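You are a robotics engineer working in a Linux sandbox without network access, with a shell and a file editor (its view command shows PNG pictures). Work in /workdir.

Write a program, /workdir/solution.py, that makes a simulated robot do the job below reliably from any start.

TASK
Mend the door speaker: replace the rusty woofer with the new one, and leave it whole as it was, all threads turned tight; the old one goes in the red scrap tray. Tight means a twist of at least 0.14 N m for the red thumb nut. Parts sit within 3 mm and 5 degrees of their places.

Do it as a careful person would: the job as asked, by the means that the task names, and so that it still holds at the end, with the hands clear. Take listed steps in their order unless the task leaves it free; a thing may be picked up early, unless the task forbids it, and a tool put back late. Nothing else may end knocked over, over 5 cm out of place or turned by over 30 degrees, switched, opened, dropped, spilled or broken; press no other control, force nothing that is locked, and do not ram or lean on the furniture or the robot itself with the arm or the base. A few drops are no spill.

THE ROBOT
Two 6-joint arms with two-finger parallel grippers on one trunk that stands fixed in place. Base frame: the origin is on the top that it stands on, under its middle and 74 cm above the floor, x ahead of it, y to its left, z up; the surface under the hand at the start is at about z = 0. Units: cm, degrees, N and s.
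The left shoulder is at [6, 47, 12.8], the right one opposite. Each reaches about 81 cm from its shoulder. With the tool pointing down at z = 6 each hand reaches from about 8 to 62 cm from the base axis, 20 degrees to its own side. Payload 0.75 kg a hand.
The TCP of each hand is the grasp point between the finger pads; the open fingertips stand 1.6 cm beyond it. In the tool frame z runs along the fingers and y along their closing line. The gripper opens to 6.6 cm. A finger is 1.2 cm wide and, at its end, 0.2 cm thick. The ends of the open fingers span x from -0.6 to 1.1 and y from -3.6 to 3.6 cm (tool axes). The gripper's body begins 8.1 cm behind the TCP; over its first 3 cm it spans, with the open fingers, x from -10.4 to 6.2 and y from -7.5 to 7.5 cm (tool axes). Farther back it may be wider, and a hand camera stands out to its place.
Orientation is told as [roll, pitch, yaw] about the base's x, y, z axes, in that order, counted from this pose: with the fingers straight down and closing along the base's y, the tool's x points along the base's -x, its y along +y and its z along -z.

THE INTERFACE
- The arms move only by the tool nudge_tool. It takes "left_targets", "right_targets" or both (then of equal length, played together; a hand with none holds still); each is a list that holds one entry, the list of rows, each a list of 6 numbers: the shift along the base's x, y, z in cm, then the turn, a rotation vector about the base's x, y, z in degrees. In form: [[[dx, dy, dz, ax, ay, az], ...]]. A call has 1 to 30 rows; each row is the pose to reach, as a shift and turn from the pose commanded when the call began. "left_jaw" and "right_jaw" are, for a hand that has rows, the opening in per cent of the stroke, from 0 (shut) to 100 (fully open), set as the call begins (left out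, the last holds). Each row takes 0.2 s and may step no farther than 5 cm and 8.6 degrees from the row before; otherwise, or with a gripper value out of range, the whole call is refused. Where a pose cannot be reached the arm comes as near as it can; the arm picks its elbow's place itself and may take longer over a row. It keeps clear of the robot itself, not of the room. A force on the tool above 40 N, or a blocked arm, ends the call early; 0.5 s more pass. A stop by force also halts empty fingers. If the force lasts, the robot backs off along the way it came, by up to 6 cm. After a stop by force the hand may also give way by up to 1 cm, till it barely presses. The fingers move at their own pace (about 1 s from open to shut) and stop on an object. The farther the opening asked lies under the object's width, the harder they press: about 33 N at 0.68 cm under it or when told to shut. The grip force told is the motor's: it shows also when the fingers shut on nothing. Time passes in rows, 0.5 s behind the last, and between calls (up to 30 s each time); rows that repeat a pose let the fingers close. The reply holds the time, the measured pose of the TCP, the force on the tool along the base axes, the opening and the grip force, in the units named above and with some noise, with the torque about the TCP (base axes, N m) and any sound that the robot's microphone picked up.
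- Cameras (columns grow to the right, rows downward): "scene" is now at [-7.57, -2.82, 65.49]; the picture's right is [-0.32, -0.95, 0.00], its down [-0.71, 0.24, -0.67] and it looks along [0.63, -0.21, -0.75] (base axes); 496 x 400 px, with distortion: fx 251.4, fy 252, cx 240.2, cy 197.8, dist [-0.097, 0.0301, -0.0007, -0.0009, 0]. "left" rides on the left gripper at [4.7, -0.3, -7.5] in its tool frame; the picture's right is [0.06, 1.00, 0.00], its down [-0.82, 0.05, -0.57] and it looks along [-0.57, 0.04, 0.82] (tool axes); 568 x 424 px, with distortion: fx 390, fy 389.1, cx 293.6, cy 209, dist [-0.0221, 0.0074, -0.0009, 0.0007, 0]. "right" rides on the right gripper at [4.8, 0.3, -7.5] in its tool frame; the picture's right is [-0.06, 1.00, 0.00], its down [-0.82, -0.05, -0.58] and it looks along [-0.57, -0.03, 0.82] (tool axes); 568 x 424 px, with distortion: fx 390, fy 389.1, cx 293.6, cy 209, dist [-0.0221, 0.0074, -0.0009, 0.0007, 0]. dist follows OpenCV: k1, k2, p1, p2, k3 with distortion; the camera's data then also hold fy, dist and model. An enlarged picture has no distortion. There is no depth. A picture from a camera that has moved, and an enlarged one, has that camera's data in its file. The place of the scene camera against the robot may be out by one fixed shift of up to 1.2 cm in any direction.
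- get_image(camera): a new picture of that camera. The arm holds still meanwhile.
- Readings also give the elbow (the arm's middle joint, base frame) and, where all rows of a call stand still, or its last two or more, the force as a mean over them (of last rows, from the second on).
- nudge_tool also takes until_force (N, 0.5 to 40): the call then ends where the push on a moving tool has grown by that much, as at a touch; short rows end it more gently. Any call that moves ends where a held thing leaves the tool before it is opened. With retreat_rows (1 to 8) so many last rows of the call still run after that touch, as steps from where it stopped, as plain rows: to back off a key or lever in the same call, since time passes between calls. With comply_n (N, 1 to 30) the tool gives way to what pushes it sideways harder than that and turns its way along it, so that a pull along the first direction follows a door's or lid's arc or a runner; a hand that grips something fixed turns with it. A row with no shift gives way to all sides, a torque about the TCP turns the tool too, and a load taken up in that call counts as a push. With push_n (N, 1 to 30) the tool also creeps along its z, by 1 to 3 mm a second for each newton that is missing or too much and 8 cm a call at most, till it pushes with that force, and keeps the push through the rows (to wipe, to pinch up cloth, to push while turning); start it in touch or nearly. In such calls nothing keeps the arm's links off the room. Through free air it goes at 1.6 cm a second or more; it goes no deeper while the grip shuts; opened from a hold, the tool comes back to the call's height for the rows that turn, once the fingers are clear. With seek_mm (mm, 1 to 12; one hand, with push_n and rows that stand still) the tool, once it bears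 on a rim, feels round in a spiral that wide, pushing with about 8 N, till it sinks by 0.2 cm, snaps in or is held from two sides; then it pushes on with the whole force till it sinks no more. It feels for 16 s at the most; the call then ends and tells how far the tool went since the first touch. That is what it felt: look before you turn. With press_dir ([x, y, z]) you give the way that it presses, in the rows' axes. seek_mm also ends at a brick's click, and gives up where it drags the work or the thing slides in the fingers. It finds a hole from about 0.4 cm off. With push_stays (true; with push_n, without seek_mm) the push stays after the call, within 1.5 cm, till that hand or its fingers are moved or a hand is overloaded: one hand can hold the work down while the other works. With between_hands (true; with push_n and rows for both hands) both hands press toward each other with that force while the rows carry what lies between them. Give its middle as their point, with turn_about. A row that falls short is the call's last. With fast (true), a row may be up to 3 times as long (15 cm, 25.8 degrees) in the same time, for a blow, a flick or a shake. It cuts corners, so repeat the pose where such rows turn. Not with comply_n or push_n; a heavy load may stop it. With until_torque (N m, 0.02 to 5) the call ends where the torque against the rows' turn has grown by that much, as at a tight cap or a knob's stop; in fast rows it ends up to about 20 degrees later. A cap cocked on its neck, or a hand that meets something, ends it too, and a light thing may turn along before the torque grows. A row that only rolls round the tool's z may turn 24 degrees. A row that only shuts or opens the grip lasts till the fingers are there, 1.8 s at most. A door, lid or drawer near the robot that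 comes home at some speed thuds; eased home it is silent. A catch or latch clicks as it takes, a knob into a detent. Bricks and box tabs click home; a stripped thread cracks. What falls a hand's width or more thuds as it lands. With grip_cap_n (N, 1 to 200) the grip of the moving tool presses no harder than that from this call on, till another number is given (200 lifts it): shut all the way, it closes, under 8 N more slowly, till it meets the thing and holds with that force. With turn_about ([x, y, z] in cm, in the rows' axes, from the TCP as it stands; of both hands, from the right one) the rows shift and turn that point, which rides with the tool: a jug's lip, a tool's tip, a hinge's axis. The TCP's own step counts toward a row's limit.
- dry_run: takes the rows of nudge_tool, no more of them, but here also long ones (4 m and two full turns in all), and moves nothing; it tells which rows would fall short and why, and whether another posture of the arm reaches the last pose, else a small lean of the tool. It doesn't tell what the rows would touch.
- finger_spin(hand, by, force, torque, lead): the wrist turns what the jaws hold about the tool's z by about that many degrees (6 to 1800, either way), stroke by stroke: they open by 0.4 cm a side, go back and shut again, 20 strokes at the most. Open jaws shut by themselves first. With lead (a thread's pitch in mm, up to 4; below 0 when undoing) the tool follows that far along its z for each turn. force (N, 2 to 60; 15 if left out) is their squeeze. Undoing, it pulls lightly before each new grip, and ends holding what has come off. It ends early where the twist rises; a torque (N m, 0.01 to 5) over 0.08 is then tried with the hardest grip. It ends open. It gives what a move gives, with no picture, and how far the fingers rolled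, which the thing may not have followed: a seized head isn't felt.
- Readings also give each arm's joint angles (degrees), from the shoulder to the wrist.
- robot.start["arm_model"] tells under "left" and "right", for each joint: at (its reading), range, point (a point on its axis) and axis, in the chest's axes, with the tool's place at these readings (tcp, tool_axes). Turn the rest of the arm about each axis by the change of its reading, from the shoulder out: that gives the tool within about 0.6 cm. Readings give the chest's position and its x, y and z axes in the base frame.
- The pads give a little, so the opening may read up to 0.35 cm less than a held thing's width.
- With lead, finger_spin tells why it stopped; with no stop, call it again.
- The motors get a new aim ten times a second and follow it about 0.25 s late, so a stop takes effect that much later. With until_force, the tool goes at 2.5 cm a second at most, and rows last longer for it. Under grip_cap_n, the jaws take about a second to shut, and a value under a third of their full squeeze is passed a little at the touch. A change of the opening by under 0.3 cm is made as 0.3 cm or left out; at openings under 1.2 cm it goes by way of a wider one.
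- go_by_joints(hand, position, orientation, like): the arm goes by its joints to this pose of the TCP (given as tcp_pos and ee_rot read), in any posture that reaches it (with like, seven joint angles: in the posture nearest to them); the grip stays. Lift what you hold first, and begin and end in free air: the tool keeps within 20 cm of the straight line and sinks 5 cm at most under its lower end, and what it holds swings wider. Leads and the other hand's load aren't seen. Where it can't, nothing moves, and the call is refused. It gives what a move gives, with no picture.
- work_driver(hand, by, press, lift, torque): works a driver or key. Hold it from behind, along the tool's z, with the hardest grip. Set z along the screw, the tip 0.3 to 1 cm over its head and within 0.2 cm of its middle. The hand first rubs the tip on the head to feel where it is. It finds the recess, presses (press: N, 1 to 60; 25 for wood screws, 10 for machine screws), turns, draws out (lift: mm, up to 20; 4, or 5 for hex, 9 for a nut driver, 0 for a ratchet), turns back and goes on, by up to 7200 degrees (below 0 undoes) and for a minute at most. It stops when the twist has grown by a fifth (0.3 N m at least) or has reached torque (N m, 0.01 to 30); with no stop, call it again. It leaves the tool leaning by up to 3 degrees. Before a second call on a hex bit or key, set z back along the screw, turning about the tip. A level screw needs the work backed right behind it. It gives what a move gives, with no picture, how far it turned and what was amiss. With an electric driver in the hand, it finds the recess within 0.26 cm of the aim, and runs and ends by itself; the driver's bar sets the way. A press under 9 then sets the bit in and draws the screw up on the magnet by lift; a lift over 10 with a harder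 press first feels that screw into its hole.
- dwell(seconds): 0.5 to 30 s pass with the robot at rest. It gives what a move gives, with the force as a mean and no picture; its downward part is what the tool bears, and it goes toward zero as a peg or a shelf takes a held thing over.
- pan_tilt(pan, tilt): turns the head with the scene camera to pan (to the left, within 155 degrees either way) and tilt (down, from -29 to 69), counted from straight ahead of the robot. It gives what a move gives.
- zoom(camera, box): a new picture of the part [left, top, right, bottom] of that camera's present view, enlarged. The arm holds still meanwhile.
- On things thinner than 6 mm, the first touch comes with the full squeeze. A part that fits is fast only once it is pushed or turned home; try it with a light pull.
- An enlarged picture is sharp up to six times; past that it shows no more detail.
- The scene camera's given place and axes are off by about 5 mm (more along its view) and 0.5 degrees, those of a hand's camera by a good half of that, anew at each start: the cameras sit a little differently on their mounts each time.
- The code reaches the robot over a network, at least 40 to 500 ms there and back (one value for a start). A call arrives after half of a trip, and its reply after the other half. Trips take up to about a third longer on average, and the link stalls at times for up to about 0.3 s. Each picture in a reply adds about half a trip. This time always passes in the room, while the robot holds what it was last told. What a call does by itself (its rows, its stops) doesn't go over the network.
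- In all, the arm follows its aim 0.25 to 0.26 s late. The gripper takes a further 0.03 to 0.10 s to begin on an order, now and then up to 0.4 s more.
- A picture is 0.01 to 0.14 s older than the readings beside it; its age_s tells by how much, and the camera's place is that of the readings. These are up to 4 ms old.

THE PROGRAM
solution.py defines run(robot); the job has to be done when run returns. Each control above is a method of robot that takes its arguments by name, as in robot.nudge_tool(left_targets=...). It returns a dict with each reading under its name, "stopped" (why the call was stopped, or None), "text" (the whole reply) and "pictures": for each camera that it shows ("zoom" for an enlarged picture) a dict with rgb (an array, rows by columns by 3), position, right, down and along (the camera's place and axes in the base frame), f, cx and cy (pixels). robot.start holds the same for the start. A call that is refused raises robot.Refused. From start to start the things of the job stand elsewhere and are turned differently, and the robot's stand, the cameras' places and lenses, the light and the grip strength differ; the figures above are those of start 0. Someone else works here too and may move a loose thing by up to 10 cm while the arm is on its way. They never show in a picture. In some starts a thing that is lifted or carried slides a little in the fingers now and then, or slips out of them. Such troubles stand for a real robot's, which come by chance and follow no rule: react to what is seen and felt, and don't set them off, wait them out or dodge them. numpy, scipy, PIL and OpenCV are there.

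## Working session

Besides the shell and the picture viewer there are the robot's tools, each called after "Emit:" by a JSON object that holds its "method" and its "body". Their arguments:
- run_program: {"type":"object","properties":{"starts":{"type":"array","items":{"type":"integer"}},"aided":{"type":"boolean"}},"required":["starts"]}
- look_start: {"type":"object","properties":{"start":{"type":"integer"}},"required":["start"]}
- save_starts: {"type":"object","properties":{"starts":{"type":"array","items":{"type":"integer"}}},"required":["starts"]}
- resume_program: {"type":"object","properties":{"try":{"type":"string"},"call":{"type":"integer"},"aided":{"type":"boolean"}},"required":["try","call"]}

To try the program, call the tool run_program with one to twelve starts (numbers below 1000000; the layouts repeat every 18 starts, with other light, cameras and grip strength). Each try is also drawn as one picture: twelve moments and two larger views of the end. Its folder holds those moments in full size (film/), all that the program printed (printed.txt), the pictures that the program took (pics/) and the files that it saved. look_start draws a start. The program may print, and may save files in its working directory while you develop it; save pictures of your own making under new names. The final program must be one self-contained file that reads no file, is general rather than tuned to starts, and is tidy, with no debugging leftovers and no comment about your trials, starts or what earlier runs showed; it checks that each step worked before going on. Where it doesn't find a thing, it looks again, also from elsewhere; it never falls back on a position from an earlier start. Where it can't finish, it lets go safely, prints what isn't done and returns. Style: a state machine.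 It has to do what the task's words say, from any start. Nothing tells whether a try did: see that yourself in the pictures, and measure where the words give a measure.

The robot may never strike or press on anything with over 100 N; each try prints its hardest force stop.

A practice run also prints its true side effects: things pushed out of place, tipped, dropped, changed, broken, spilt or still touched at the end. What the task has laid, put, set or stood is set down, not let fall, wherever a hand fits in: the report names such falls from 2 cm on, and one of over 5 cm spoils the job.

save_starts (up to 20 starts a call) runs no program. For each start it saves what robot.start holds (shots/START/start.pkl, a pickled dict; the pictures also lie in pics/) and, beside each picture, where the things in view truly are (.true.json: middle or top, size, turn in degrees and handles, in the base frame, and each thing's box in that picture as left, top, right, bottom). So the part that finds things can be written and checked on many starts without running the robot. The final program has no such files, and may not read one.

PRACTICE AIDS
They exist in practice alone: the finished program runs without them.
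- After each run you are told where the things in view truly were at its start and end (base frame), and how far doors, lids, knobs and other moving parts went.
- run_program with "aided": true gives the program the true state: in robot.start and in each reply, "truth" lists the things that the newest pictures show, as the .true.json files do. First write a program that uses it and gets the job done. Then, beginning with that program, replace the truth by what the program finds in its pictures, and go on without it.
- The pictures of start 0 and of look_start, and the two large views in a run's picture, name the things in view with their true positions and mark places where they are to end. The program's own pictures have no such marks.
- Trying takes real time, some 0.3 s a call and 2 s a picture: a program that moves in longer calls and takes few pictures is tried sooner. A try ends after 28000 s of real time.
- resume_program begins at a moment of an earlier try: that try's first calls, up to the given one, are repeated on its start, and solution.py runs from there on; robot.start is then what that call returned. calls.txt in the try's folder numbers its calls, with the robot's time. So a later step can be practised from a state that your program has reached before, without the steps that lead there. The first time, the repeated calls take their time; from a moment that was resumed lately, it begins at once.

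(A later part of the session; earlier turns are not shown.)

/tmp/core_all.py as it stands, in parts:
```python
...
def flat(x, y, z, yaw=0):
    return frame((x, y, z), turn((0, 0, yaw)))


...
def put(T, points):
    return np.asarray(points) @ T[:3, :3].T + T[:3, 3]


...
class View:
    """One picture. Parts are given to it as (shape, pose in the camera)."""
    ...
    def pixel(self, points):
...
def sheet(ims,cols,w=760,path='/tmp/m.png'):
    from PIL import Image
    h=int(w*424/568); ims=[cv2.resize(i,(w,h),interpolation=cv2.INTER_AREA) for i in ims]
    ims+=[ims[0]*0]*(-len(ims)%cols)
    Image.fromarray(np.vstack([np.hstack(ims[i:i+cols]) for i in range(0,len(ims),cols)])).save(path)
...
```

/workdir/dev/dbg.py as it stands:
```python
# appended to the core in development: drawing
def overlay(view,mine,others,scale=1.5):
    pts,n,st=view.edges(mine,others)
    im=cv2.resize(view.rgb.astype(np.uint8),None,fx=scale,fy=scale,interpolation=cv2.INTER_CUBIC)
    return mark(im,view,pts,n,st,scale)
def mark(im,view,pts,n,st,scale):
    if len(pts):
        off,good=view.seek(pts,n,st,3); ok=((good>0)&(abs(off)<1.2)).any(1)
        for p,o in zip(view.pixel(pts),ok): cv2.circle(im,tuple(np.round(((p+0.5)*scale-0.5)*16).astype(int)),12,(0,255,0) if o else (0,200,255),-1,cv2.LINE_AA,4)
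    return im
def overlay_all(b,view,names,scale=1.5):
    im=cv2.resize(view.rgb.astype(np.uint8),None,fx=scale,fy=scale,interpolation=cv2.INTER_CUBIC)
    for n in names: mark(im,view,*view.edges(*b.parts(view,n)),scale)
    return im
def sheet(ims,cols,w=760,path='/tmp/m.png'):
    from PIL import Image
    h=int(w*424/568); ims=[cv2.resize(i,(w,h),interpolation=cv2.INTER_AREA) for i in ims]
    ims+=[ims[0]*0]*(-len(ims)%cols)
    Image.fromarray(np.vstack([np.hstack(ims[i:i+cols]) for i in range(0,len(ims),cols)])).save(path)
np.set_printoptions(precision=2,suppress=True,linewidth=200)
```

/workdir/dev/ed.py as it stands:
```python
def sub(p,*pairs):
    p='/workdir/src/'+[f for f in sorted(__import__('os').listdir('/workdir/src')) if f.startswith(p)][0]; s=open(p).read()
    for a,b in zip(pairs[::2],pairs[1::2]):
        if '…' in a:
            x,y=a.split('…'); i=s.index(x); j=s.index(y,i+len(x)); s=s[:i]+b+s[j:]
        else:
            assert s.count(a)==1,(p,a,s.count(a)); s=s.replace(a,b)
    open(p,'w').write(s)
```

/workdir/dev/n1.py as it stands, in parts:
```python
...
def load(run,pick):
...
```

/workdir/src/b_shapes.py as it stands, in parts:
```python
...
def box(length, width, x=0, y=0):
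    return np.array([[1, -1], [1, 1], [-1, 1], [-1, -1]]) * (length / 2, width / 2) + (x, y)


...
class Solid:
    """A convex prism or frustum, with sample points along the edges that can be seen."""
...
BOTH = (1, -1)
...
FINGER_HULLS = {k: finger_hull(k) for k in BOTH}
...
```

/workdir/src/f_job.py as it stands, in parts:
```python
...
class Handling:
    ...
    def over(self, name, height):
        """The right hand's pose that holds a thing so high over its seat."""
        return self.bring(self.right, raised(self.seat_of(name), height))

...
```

```bash
cd /workdir; grep -E '^(REL|TOOL|     >|Trace)' runs/022_start0/out.txt | sed 's/right nut \[[^]]*\]//' | cut -c1-150
```

```text
REL gripped  [([32.9, -22.3, 5.9], 160.0, 0), ([33.1, -15.5, 3.5], -92.0, 0)]
TOOL [ 0.06 -0.07  2.45 -0.02  0.38  0.  ]
REL q6 -10.6 Tz -0.05 w 2.04 33.1  [([32.8, -22.3, 5.9], 6.0, 0), ([33.1, -15.5, 3.5], -92.0, 0)]
REL q6 -7.5 Tz 0.0 w 2.04 33.5  [([32.8, -22.3, 5.9], 3.0, 0), ([33.1, -15.5, 3.5], -92.0, 0)]
REL q6 -4.3 Tz 0.02 w 2.04 33.1  [([32.8, -22.3, 5.9], 0.0, 0), ([33.1, -15.5, 3.5], -92.0, 0)]
REL q6 -1.0 Tz -0.04 w 2.04 32.9  [([32.8, -22.3, 5.9], -4.0, 0), ([33.1, -15.5, 3.5], -92.0, 0)]
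REL q6 1.8 Tz 0.01 w 2.04 33.0  [([32.8, -22.3, 5.9], -6.0, 0), ([33.1, -15.5, 3.5], -92.0, 0)]
REL q6 4.7 Tz 0.09 w 2.04 33.2  [([32.8, -22.3, 5.9], -9.0, 0), ([33.1, -15.5, 3.5], -92.0, 0)]
REL q6 7.9 Tz 0.05 w 2.04 33.7  [([32.8, -22.3, 5.9], -13.0, 0), ([33.1, -15.5, 3.5], -92.0, 0)]
REL q6 11.0 Tz -0.01 w 2.04 32.6  [([32.8, -22.3, 5.9], -16.0, 0), ([33.1, -15.5, 3.5], -92.0, 0)]
REL q6 13.8 Tz 0.03 w 2.04 32.8  [([32.8, -22.3, 5.9], -18.0, 0), ([33.1, -15.5, 3.5], -92.0, 0)]
REL q6 16.4 Tz 0.01 w 2.04 32.6  [([32.8, -22.3, 5.9], -21.0, 0), ([33.1, -15.5, 3.5], -92.0, 0)]
REL q6 19.9 Tz 0.07 w 2.04 32.9  [([32.8, -22.3, 5.9], -25.0, 0), ([33.1, -15.5, 3.5], -92.0, 0)]
REL q6 22.4 Tz 0.07 w 2.04 33.2  [([32.8, -22.3, 5.9], -27.0, 0), ([33.1, -15.5, 3.5], -92.0, 0)]
REL q6 25.4 Tz 0.06 w 2.04 32.8  [([32.8, -22.3, 5.9], -30.0, 0), ([33.1, -15.5, 3.5], -92.0, 0)]
REL q6 28.7 Tz 0.14 w 2.04 32.8  [([32.8, -22.3, 5.9], -33.0, 0), ([33.0, -15.5, 3.5], -92.0, 0)]
REL q6 31.2 Tz 0.07 w 2.04 32.9  [([32.8, -22.3, 5.9], -36.0, 0), ([33.0, -15.5, 3.5], -92.0, 0)]
REL q6 34.0 Tz 0.21 w 2.04 33.3  [([32.8, -22.3, 5.9], -39.0, 0), ([33.0, -15.5, 3.5], -92.0, 0)]
REL q6 37.1 Tz 0.19 w 2.04 32.8  [([32.8, -22.3, 5.9], -42.0, 0), ([33.0, -15.5, 3.5], -92.0, 0)]
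REL q6 40.0 Tz 0.12 w 2.04 32.8  [([32.8, -22.3, 5.9], -45.0, 0), ([33.0, -15.5, 3.5], -92.0, 0)]
REL q6 42.9 Tz 0.21 w 2.04 32.9  [([32.8, -22.3, 5.9], -47.0, 0), ([33.0, -15.5, 3.5], -92.0, 0)]
REL q6 45.8 Tz 0.24 w 2.04 32.9  [([32.7, -22.3, 5.9], -50.0, 0), ([33.0, -15.5, 3.5], -92.0, 0)]
REL q6 48.7 Tz 0.23 w 2.04 32.4  [([32.7, -22.3, 5.8], -53.0, 0), ([33.0, -15.5, 3.5], -92.0, 0)]
REL q6 51.8 Tz 0.26 w 2.04 32.8  [([32.7, -22.3, 5.8], -56.0, 0), ([33.0, -15.5, 3.5], -92.0, 0)]
REL q6 54.8 Tz 0.27 w 2.04 33.0  [([32.7, -22.3, 5.8], -59.0, 0), ([33.0, -15.5, 3.5], -92.0, 0)]
REL q6 57.9 Tz 0.35 w 2.04 33.0  [([32.7, -22.3, 5.8], -62.0, 0), ([33.0, -15.5, 3.5], -93.0, 0)]
REL q6 60.2 Tz 0.42 w 2.04 32.7  [([32.7, -22.3, 5.8], -64.0, 0), ([33.0, -15.5, 3.5], -93.0, 0)]
REL q6 63.0 Tz 0.48 w 2.04 33.0  [([32.7, -22.3, 5.8], -67.0, 0), ([33.0, -15.5, 3.5], -93.0, 0)]
REL q6 66.2 Tz 0.42 w 2.04 32.7  [([32.7, -22.3, 5.8], -69.0, 0), ([33.0, -15.5, 3.5], -93.0, 0)]
REL q6 69.3 Tz 0.49 w 2.05 32.9  [([32.7, -22.3, 5.8], -72.0, 0), ([33.0, -15.5, 3.5], -93.0, 0)]
REL q6 72.1 Tz 0.49 w 2.05 33.1  [([32.7, -22.3, 5.8], -73.0, 0), ([33.0, -15.5, 3.5], -93.0, 0)]
REL q6 75.4 Tz 0.4 w 2.06 32.7  [([32.7, -22.3, 5.8], -73.0, 0), ([33.0, -15.5, 3.5], -93.0, 0)]
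REL q6 78.2 Tz 0.4 w 2.06 33.0  [([32.7, -22.3, 5.8], -74.0, 0), ([33.0, -15.5, 3.5], -93.0, 0)]
REL q6 81.5 Tz 0.35 w 2.08 32.4  [([32.7, -22.3, 5.8], -74.0, 0), ([33.0, -15.5, 3.5], -93.0, 0)]
REL q6 84.8 Tz 0.22 w 2.08 32.4  [([32.7, -22.3, 5.8], -74.0, 0), ([33.0, -15.5, 3.5], -93.0, 0)]
REL q6 87.9 Tz 0.24 w 2.08 32.6  [([32.7, -22.3, 5.8], -75.0, 0), ([33.0, -15.5, 3.5], -93.0, 0)]
REL q6 91.0 Tz 0.22 w 2.06 32.9  [([32.7, -22.3, 5.8], -75.0, 0), ([33.0, -15.5, 3.5], -93.0, 0)]
REL q6 94.4 Tz 0.2 w 2.05 32.7  [([32.7, -22.3, 5.8], -75.0, 0), ([33.0, -15.5, 3.5], -93.0, 0)]
REL q6 97.3 Tz 0.26 w 2.04 33.0  [([32.7, -22.3, 5.8], -75.0, 0), ([33.0, -15.5, 3.5], -93.0, 0)]
REL q6 99.4 Tz 0.36 w 2.03 33.2  [([32.7, -22.3, 5.8], -75.0, 0), ([33.0, -15.5, 3.5], -93.0, 0)]
REL q6 102.3 Tz 0.39 w 2.03 33.1  [([32.6, -22.3, 5.8], -76.0, 0), ([33.0, -15.5, 3.5], -93.0, 0)]
REL q6 105.2 Tz 0.38 w 2.03 33.2  [([32.6, -22.3, 5.8], -76.0, 0), ([33.0, -15.5, 3.5], -93.0, 0)]
REL q6 108.3 Tz 0.35 w 2.05 32.6  [([32.6, -22.3, 5.8], -77.0, 0), ([33.0, -15.5, 3.5], -93.0, 0)]
REL q6 111.5 Tz 0.46 w 2.06 33.0  [([32.6, -22.3, 5.8], -77.0, 0), ([33.0, -15.5, 3.5], -93.0, 0)]
REL q6 114.4 Tz 0.4 w 2.06 32.8  [([32.6, -22.3, 5.8], -78.0, 0), ([33.0, -15.5, 3.5], -93.0, 0)]
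REL q6 118.4 Tz 0.17 w 2.04 33.1  [([32.6, -22.4, 5.8], -78.0, 0), ([33.0, -15.6, 3.5], -93.0, 0)]
REL q6 120.6 Tz 0.36 w 2.04 32.7  [([32.5, -22.4, 5.9], -79.0, 0), ([32.9, -15.7, 3.5], -93.0, 0)]
REL q6 123.0 Tz 0.49 w 2.04 33.2  [([32.5, -22.5, 5.8], -79.0, 0), ([32.9, -15.7, 3.5], -94.0, 0)]
REL q6 126.6 Tz 0.35 w 2.02 33.2  [([32.5, -22.5, 5.8], -80.0, 0), ([32.9, -15.7, 3.5], -94.0, 0)]
REL q6 129.9 Tz 0.29 w 2.0 33.4  [([32.5, -22.5, 5.8], -80.0, 0), ([32.9, -15.7, 3.5], -94.0, 0)]
REL q6 132.3 Tz 0.41 w 2.0 33.5  [([32.4, -22.5, 5.8], -81.0, 0), ([32.9, -15.8, 3.5], -94.0, 0)]
REL q6 135.7 Tz 0.29 w 1.98 33.0  [([32.4, -22.6, 5.8], -81.0, 0), ([32.9, -15.8, 3.5], -94.0, 0)]
REL q6 138.2 Tz 0.46 w 1.97 33.7  [([32.3, -22.6, 5.9], -82.0, 0), ([32.9, -15.8, 3.5], -94.0, 0)]
REL q6 140.4 Tz 0.52 w 1.97 32.7  [([32.3, -22.6, 5.8], -83.0, 0), ([32.9, -15.9, 3.5], -95.0, 0)]
REL q6 143.3 Tz 0.54 w 1.97 33.2  [([32.3, -22.6, 5.8], -86.0, 0), ([32.8, -15.9, 3.5], -95.0, 0)]
REL q6 146.5 Tz 0.55 w 1.98 33.0  [([32.3, -22.6, 5.8], -88.0, 0), ([32.8, -15.9, 3.5], -95.0, 0)]
REL q6 150.1 Tz 0.39 w 1.99 33.3  [([32.3, -22.6, 5.8], -89.0, 0), ([32.8, -15.9, 3.5], -95.0, 0)]
REL q6 152.7 Tz 0.62 w 2.0 33.2  [([32.3, -22.6, 5.8], -90.0, 0), ([32.8, -15.9, 3.5], -95.0, 0)]
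REL q6 155.4 Tz 0.61 w 2.0 32.6  [([32.3, -22.6, 5.8], -92.0, 0), ([32.8, -15.9, 3.5], -95.0, 0)]
```

```bash
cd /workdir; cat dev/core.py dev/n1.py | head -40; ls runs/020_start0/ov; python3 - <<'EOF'
import pickle
L=pickle.load(open('/workdir/runs/022_start0/log.pkl','rb'))
print([k for k in L[-3][3].keys()]); print(L[-3][3]['text'][:900])
EOF
```

```text
import glob
exec(compile(''.join(open(f).read() for f in sorted(glob.glob('/workdir/src/*.py')))+open('/workdir/dev/dbg.py').read(),'/tmp/core_all.py','exec'))
open('/tmp/core_all.py','w').write(''.join(open(f).read() for f in sorted(glob.glob('/workdir/src/*.py')))+open('/workdir/dev/dbg.py').read())
import sys; sys.path.insert(0,'/workdir/dev')
from gfit import *
def mk(v):
    p=dict(rgb=cv2.imdecode(v['png'],1),right=v['told'][:3,0],down=v['told'][:3,1],along=v['told'][:3,2],position=v['told'][:3,3],f=v['focal'][0],fy=v['focal'][1],cx=v['centre'][0],cy=v['centre'][1],dist=v['dist'])
    return View(v['cam'],p)
def load(run,pick):
    out=[]
    for v in pickle.load(open(f'/workdir/runs/{run}/views.pkl','rb')):
        if not v['seen']: continue
        name,ok,poses,fam=v['seen'][-1]; mine=pick(v,poses,fam)
        if not mine: continue
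        poses=dict(poses); hands=[(poses.pop(h+' hand'),v['arms'][h][2]) for h in('left','right')]
        out.append((mk(v),poses,mine,hands)); out[-1][0].n=v['n']
    return out
def sh(g):
    g=type('g',(),g); S=dict(SHAPES)
    S['right nut']=S['left nut']=[Solid(disc(g.R,n=32),g.z0,g.z1,SCAR,spacing=0.17),Solid(disc(g.R,n=32),g.z1,g.z2,SCAR,FOLD,high=disc(g.R2,n=32),spacing=0.17),
        Solid(disc(g.sh,n=16),0,g.z0,BRASS,spacing=0.15),Solid(disc(g.bore,n=12),g.z2-.001,g.z2+.001,SPOT,spacing=0.12)]
    return S
SCAR=(0,-2.5,0.6,0); SPOT=(3,0,0,0); BRASS=(0.5,0,1.2,2); FOLD=(0,0,3,2)
if __name__=='__main__':
    data=load('019_start0',lambda v,p,f: f if v['n'] in(87,89,94,163,165,170) else None)
    held=load('019_start0',lambda v,p,f: ['right nut'] if v['n'] in(101,111,121,125,145,151,157) else ['left nut'] if v['n'] in (176,187,197,205,229,235,241) else None)
    g,X=gfit(data+held,dict(R=1.08,z0=1.4,z1=2.33,z2=2.48,R2=0.98,sh=0.6,bore=0.28),'R z0 z1 z2 R2 sh bore'.split(),4,sh,cov=np.diag([.15,.15,.15,1,1,1])**2)
    S=sh(g); ims=[]
    for d,x in list(zip(data+held,X))[2::1]:
        m,o=scene(S,d,x); f=d[0].fit(m,o,np.eye(6)*1e-3); print(d[0].n,f.hits,f.seen,x)
        nut=min(NUTS,key=lambda n:norm(d[1][n][:3,3]-[0,0,11])); c=d[0].pixel(put(d[1][nut],(0,0,1.8))).clip(70,350).astype(int)
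        im=overlay(d[0],m,o,2.5)[int(2.5*(c[1]-70)):,int(2.5*(c[0]-64)):][:340,:320]; ims.append((255*(im/255.)**0.7).astype(np.uint8))
    cv2.imwrite('/tmp/m.png',np.vstack([np.hstack(ims[i:i+6]) for i in (0,6,12)])[...,::-1])
245_right.jpg
247_right.jpg
254_right.jpg
260_right.jpg
267_right.jpg
271_right.jpg
273_right.jpg
278_right.jpg
284_right.jpg
286_right.jpg
289_right.jpg
291_right.jpg
293_right.jpg
295_right.jpg
297_right.jpg
302_right.jpg
['stopped', 'text', 'time_s', 'left_tcp_pos', 'left_ee_rot', 'left_wrist_force', 'left_wrist_torque', 'left_grip_width', 'left_finger_force', 'left_joint angles', 'left_elbow', 'right_tcp_pos', 'right_ee_rot', 'right_wrist_force', 'right_wrist_torque', 'right_grip_width', 'right_finger_force', 'right_joint angles', 'right_elbow', "right joints allow a turn about the tool's z of", 'chest position', 'chest axes', 'head pan, tilt', 'truth']
time_s: 675.0
left_tcp_pos: [27.17, 42.42, 30.45]
left_ee_rot: [1.1, -0.2, 2.9]
left_wrist_force: [0.0, -0.2, 0.2]
left_wrist_torque: [0.02, 0.0, 0.02]
left_grip_width: 0.0
left_finger_force: 25.4
left_joint angles: [13.2, -24.9, 0.0, 99.6, -1.1, 105.4, 15.8]
left_elbow: [-1.0, 48.69, 42.51]
right_tcp_pos: [32.46, -21.68, 6.91]
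right_ee_rot: [3.3, 1.5, -106.4]
right_wrist_force: [0.1, 1.2, -2.8]
right_wrist_torque: [-0.06, 0.09, 0.62]
right_grip_width: 2.0
right_finger_force: 33.2
right_joint angles: [44.9, 7.1, 0.0, 112.9, -2.6, 57.1, 152.7]
right_elbow: [12.8, -40.21, 41.81]
right joints allow a turn about the tool's z of: [20.0, -330.0]
chest position: [0.01, -0.02, 12.8]
chest axes: [[1.0, 0.0, 0.0], [0.0, 1.0, 0.0], [0.0, 0.0, 1.0]]
head pan, tilt: [-18.5, 48.3]
```

```bash
cd /workdir; cat > dev/h1.py <<'EOF'
import sys,pickle; sys.path.insert(0,'/workdir/dev')
from core import *
def mk(v):
    p=dict(rgb=cv2.imdecode(v['png'],1),right=v['told'][:3,0],down=v['told'][:3,1],along=v['told'][:3,2],position=v['told'][:3,3],f=v['focal'][0],fy=v['focal'][1],cx=v['centre'][0],cy=v['centre'][1],dist=v['dist'])
    return View(v['cam'],p)
def views(run): return {v['n']:v for v in pickle.load(open(f'/workdir/runs/{run}/views.pkl','rb'))}
if __name__=='__main__':
  ims=[]
  for run,ns in (('020_start0',(271,278,291)),('021_start0',(308,364,374))):
    V=views(run)
    for n in ns:
        v=V[n]; view=mk(v); T=v['seen'][-1][2]['right hand']; w=v['arms']['right'][2]
        im=(255*(view.rgb/255)**0.6).astype(np.uint8).copy()
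        for k in BOTH:
            for s,c in zip(FINGER_HULLS[k],((255,255,0),(0,255,255),(255,0,255),(0,255,0))):
                P=put(T@flat(0,k*w/2,0),s.corners); m=len(P)//2
                pts=np.vstack([P[i]+np.linspace(0,1,200)[:,None]*(P[i+m]-P[i]) for i in range(m)]+[P[o+i]+np.linspace(0,1,200)[:,None]*(P[o+(i+1)%m]-P[o+i]) for i in range(m) for o in (0,m)]); pts=pts[pts[:,2]>0.5]
                u=view.pixel(pts).clip(-3000,3000).astype(np.int32); cv2.polylines(im,[cv2.convexHull(u)],True,c,1)
        ims.append(im)
  sheet(ims,3,600)
EOF
python3 dev/h1.py
```

```text
(no output)
```

View /tmp/m.png

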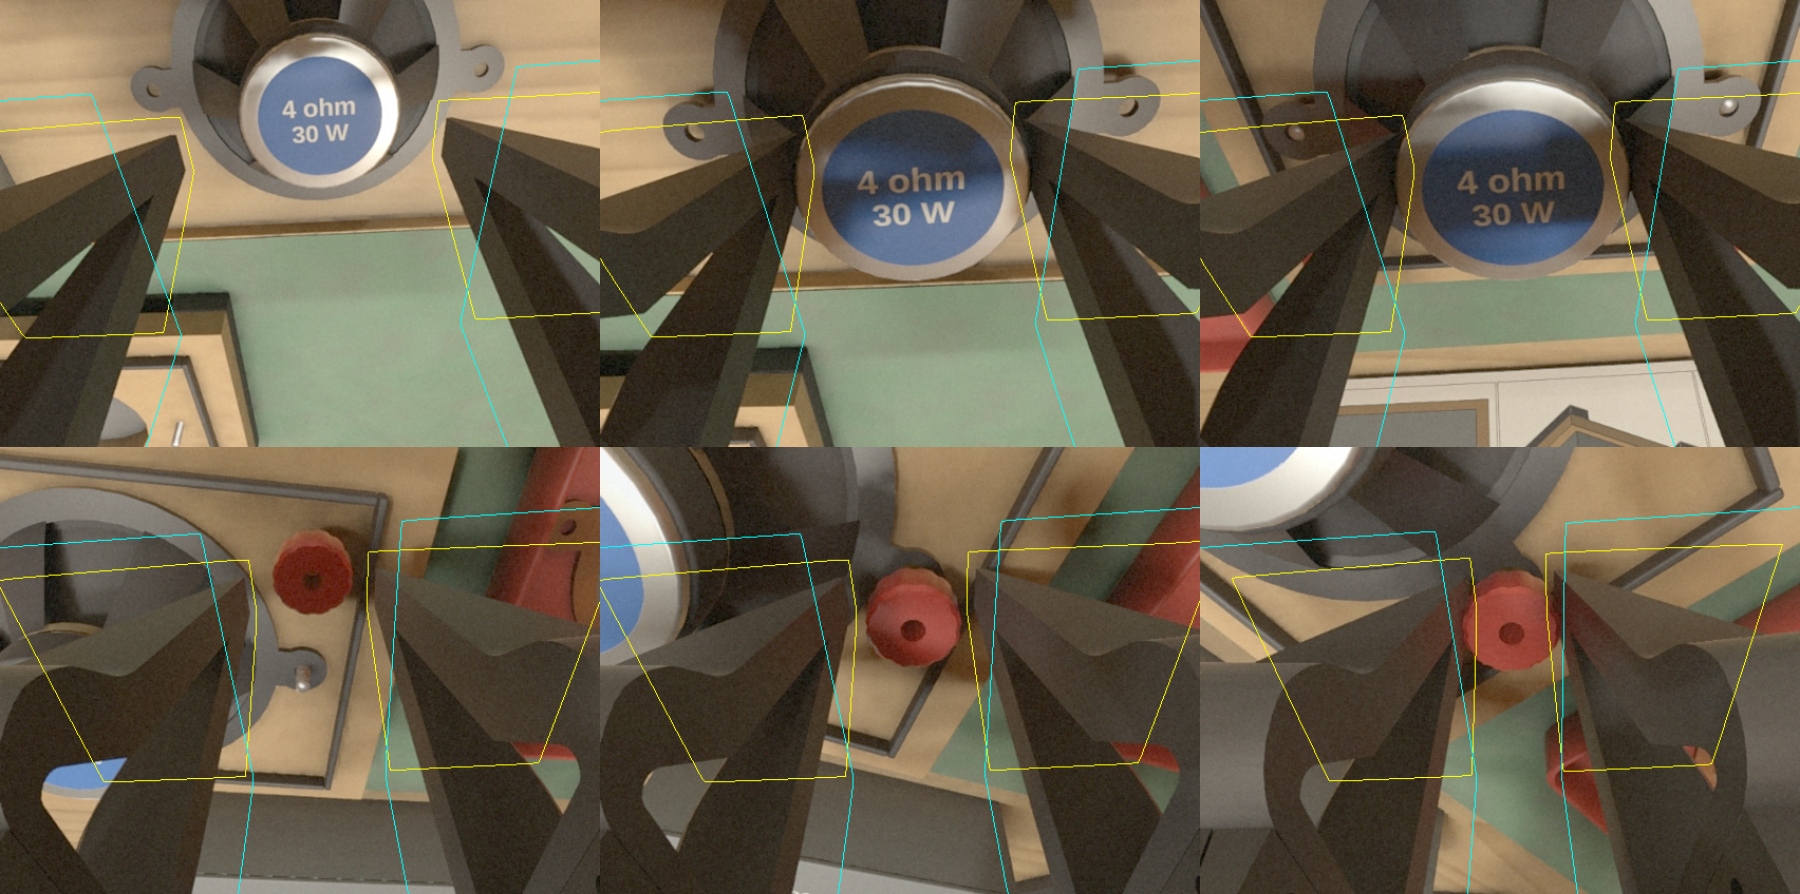

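```bash
cd /workdir; python3 - <<'EOF'
import sys; sys.path.insert(0,'dev')
from ed import sub
sub('b','    return [Solid(box(4.4, 2.9…\n\n\nNUT','''    return [Solid(box(3.6, 2.4, 0.05, k * 1.0), -2.4, 1.7, high=box(1.25, 0.45, 0.38, k * 0.1)),
            Solid(box(5.2, 6, 0.2, k * 2.85), -8, -2.3, high=box(3.7, 6, 0, k * 2.85))]''')
EOF
python3 dev/h1.py
```

```text
(no output)
```

View /tmp/m.png

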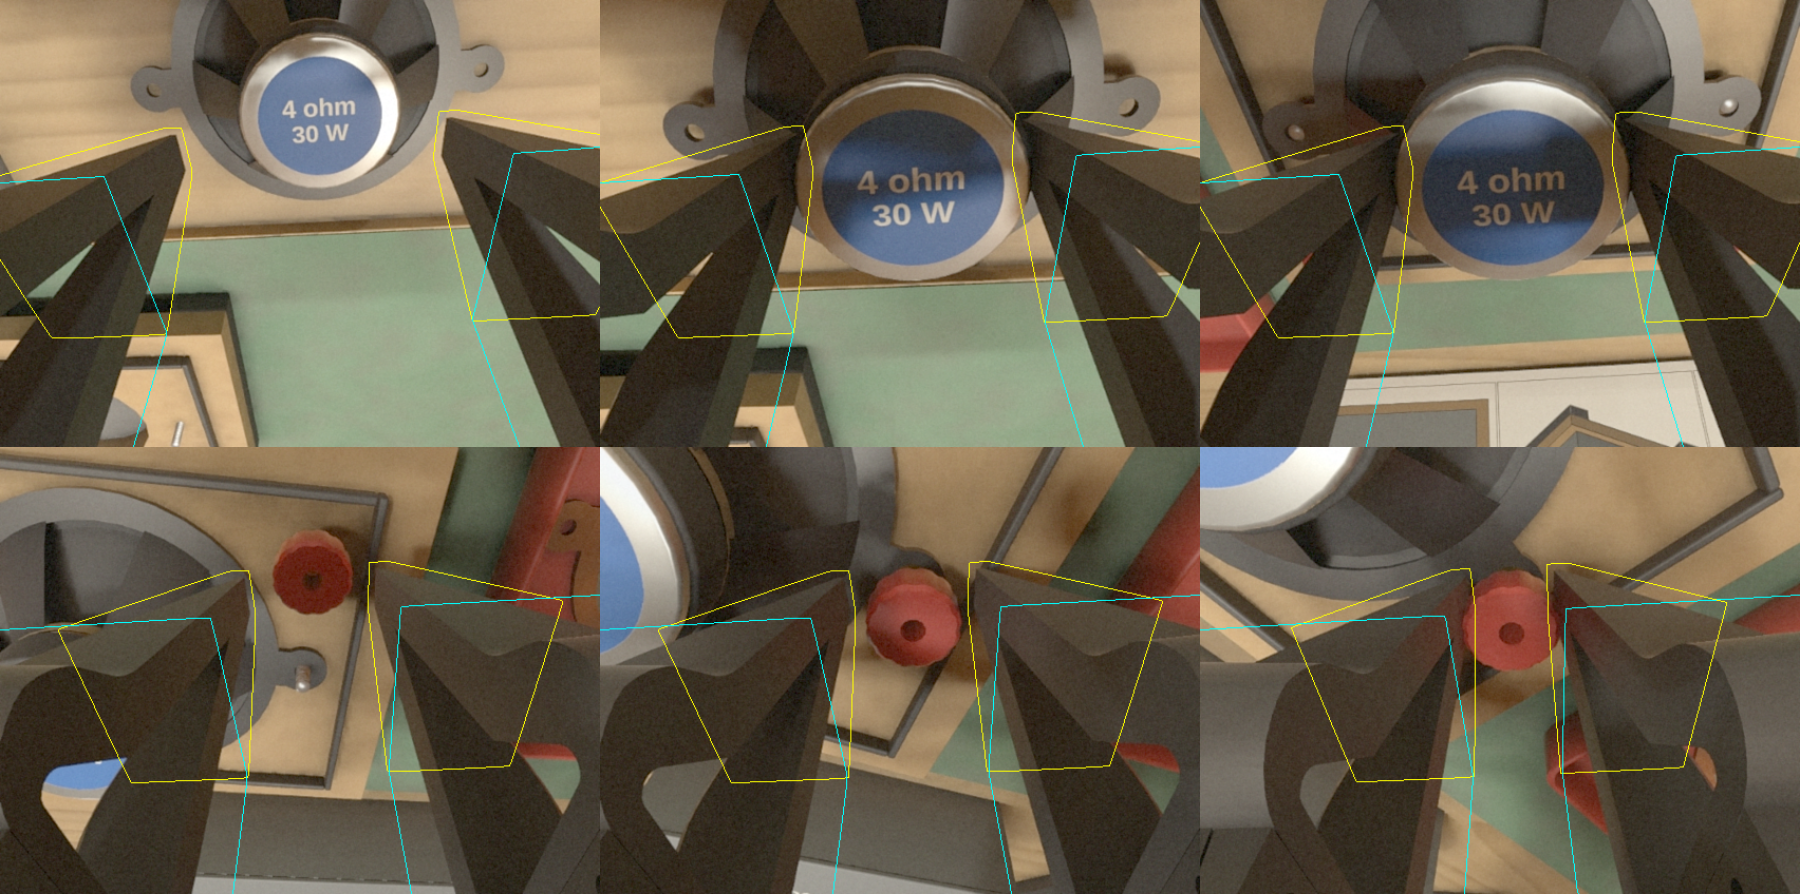

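View /workdir/start0/pics/000_scene.png

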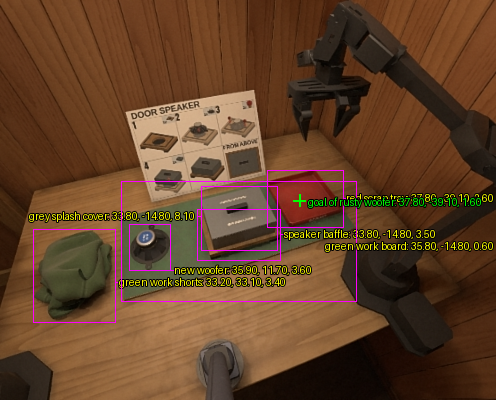

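```bash
cd /workdir; ls shots | head -30; ls shots/0 shots/0/pics 2>/dev/null; python3 -c "
import json,glob
for f in glob.glob('shots/0/pics/*scene*.true.json'):
    d=json.load(open(f)); print(json.dumps(d)[:2500])"
```

```text
0
1
10
11
12
13
14
15
16
17
2
3
4
5
6
7
8
9
shots/0:
pics
start.pkl

shots/0/pics:
000_left.json
000_left.png
000_left.true.json
000_right.json
000_right.png
000_right.true.json
000_scene.json
000_scene.png
000_scene.true.json
{"time_s": 0.0, "things": [{"name": "new woofer", "centre": [35.9, 11.7, 3.6], "size": [15.5, 11.8, 4.8], "yaw": -9.0, "tilt": 0, "foot_top_z": [1.2, 6.0], "handles": [[35.9, 11.7, 5.1]], "box": [129, 224, 170, 270]}, {"name": "grey splash cover", "centre": [33.8, -14.8, 8.1], "size": [18.1, 13.9, 7.5], "yaw": -90.0, "tilt": 0, "foot_top_z": [4.3, 11.8], "handles": [[33.8, -14.8, 11.0]], "box": [201, 186, 277, 250]}, {"name": "scrap", "top": [37.8, -39.1, 1.6], "size": [18.4, 18.4], "yaw": -90.0}, {"name": "green work shorts", "centre": [33.2, 33.1, 3.4], "corners": [[22.7, 38.6, 0.1], [25.8, 23.8, 3.4], [48.1, 29.3, 0.2], [45.6, 41.2, 0.3]], "top_z": 11.5, "own_corners": [[32.2, 28.5, 0.1], [45.1, 29.4, 0.1], [45.0, 39.8, 0.5], [30.2, 42.4, 0.2]], "lies_open": 0.18, "neck": [40.8, 35.1, 0.1], "box": [33, 229, 115, 322]}, {"name": "red scrap tray", "centre": [37.8, -39.1, 2.6], "size": [19.0, 19.0, 2.8], "yaw": -90.0, "tilt": 0, "foot_top_z": [1.2, 4.0], "box": [267, 170, 343, 227]}, {"name": "speaker baffle", "centre": [33.8, -14.8, 3.5], "size": [21.0, 16.0, 4.5], "yaw": -90.0, "tilt": 0, "foot_top_z": [1.2, 5.7], "box": [197, 209, 280, 260]}, {"name": "green work board", "centre": [35.8, -14.8, 0.6], "size": [70.0, 28.0, 1.2], "yaw": -90.0, "tilt": 0, "foot_top_z": [0.0, 1.2], "box": [121, 181, 356, 301]}]}
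```

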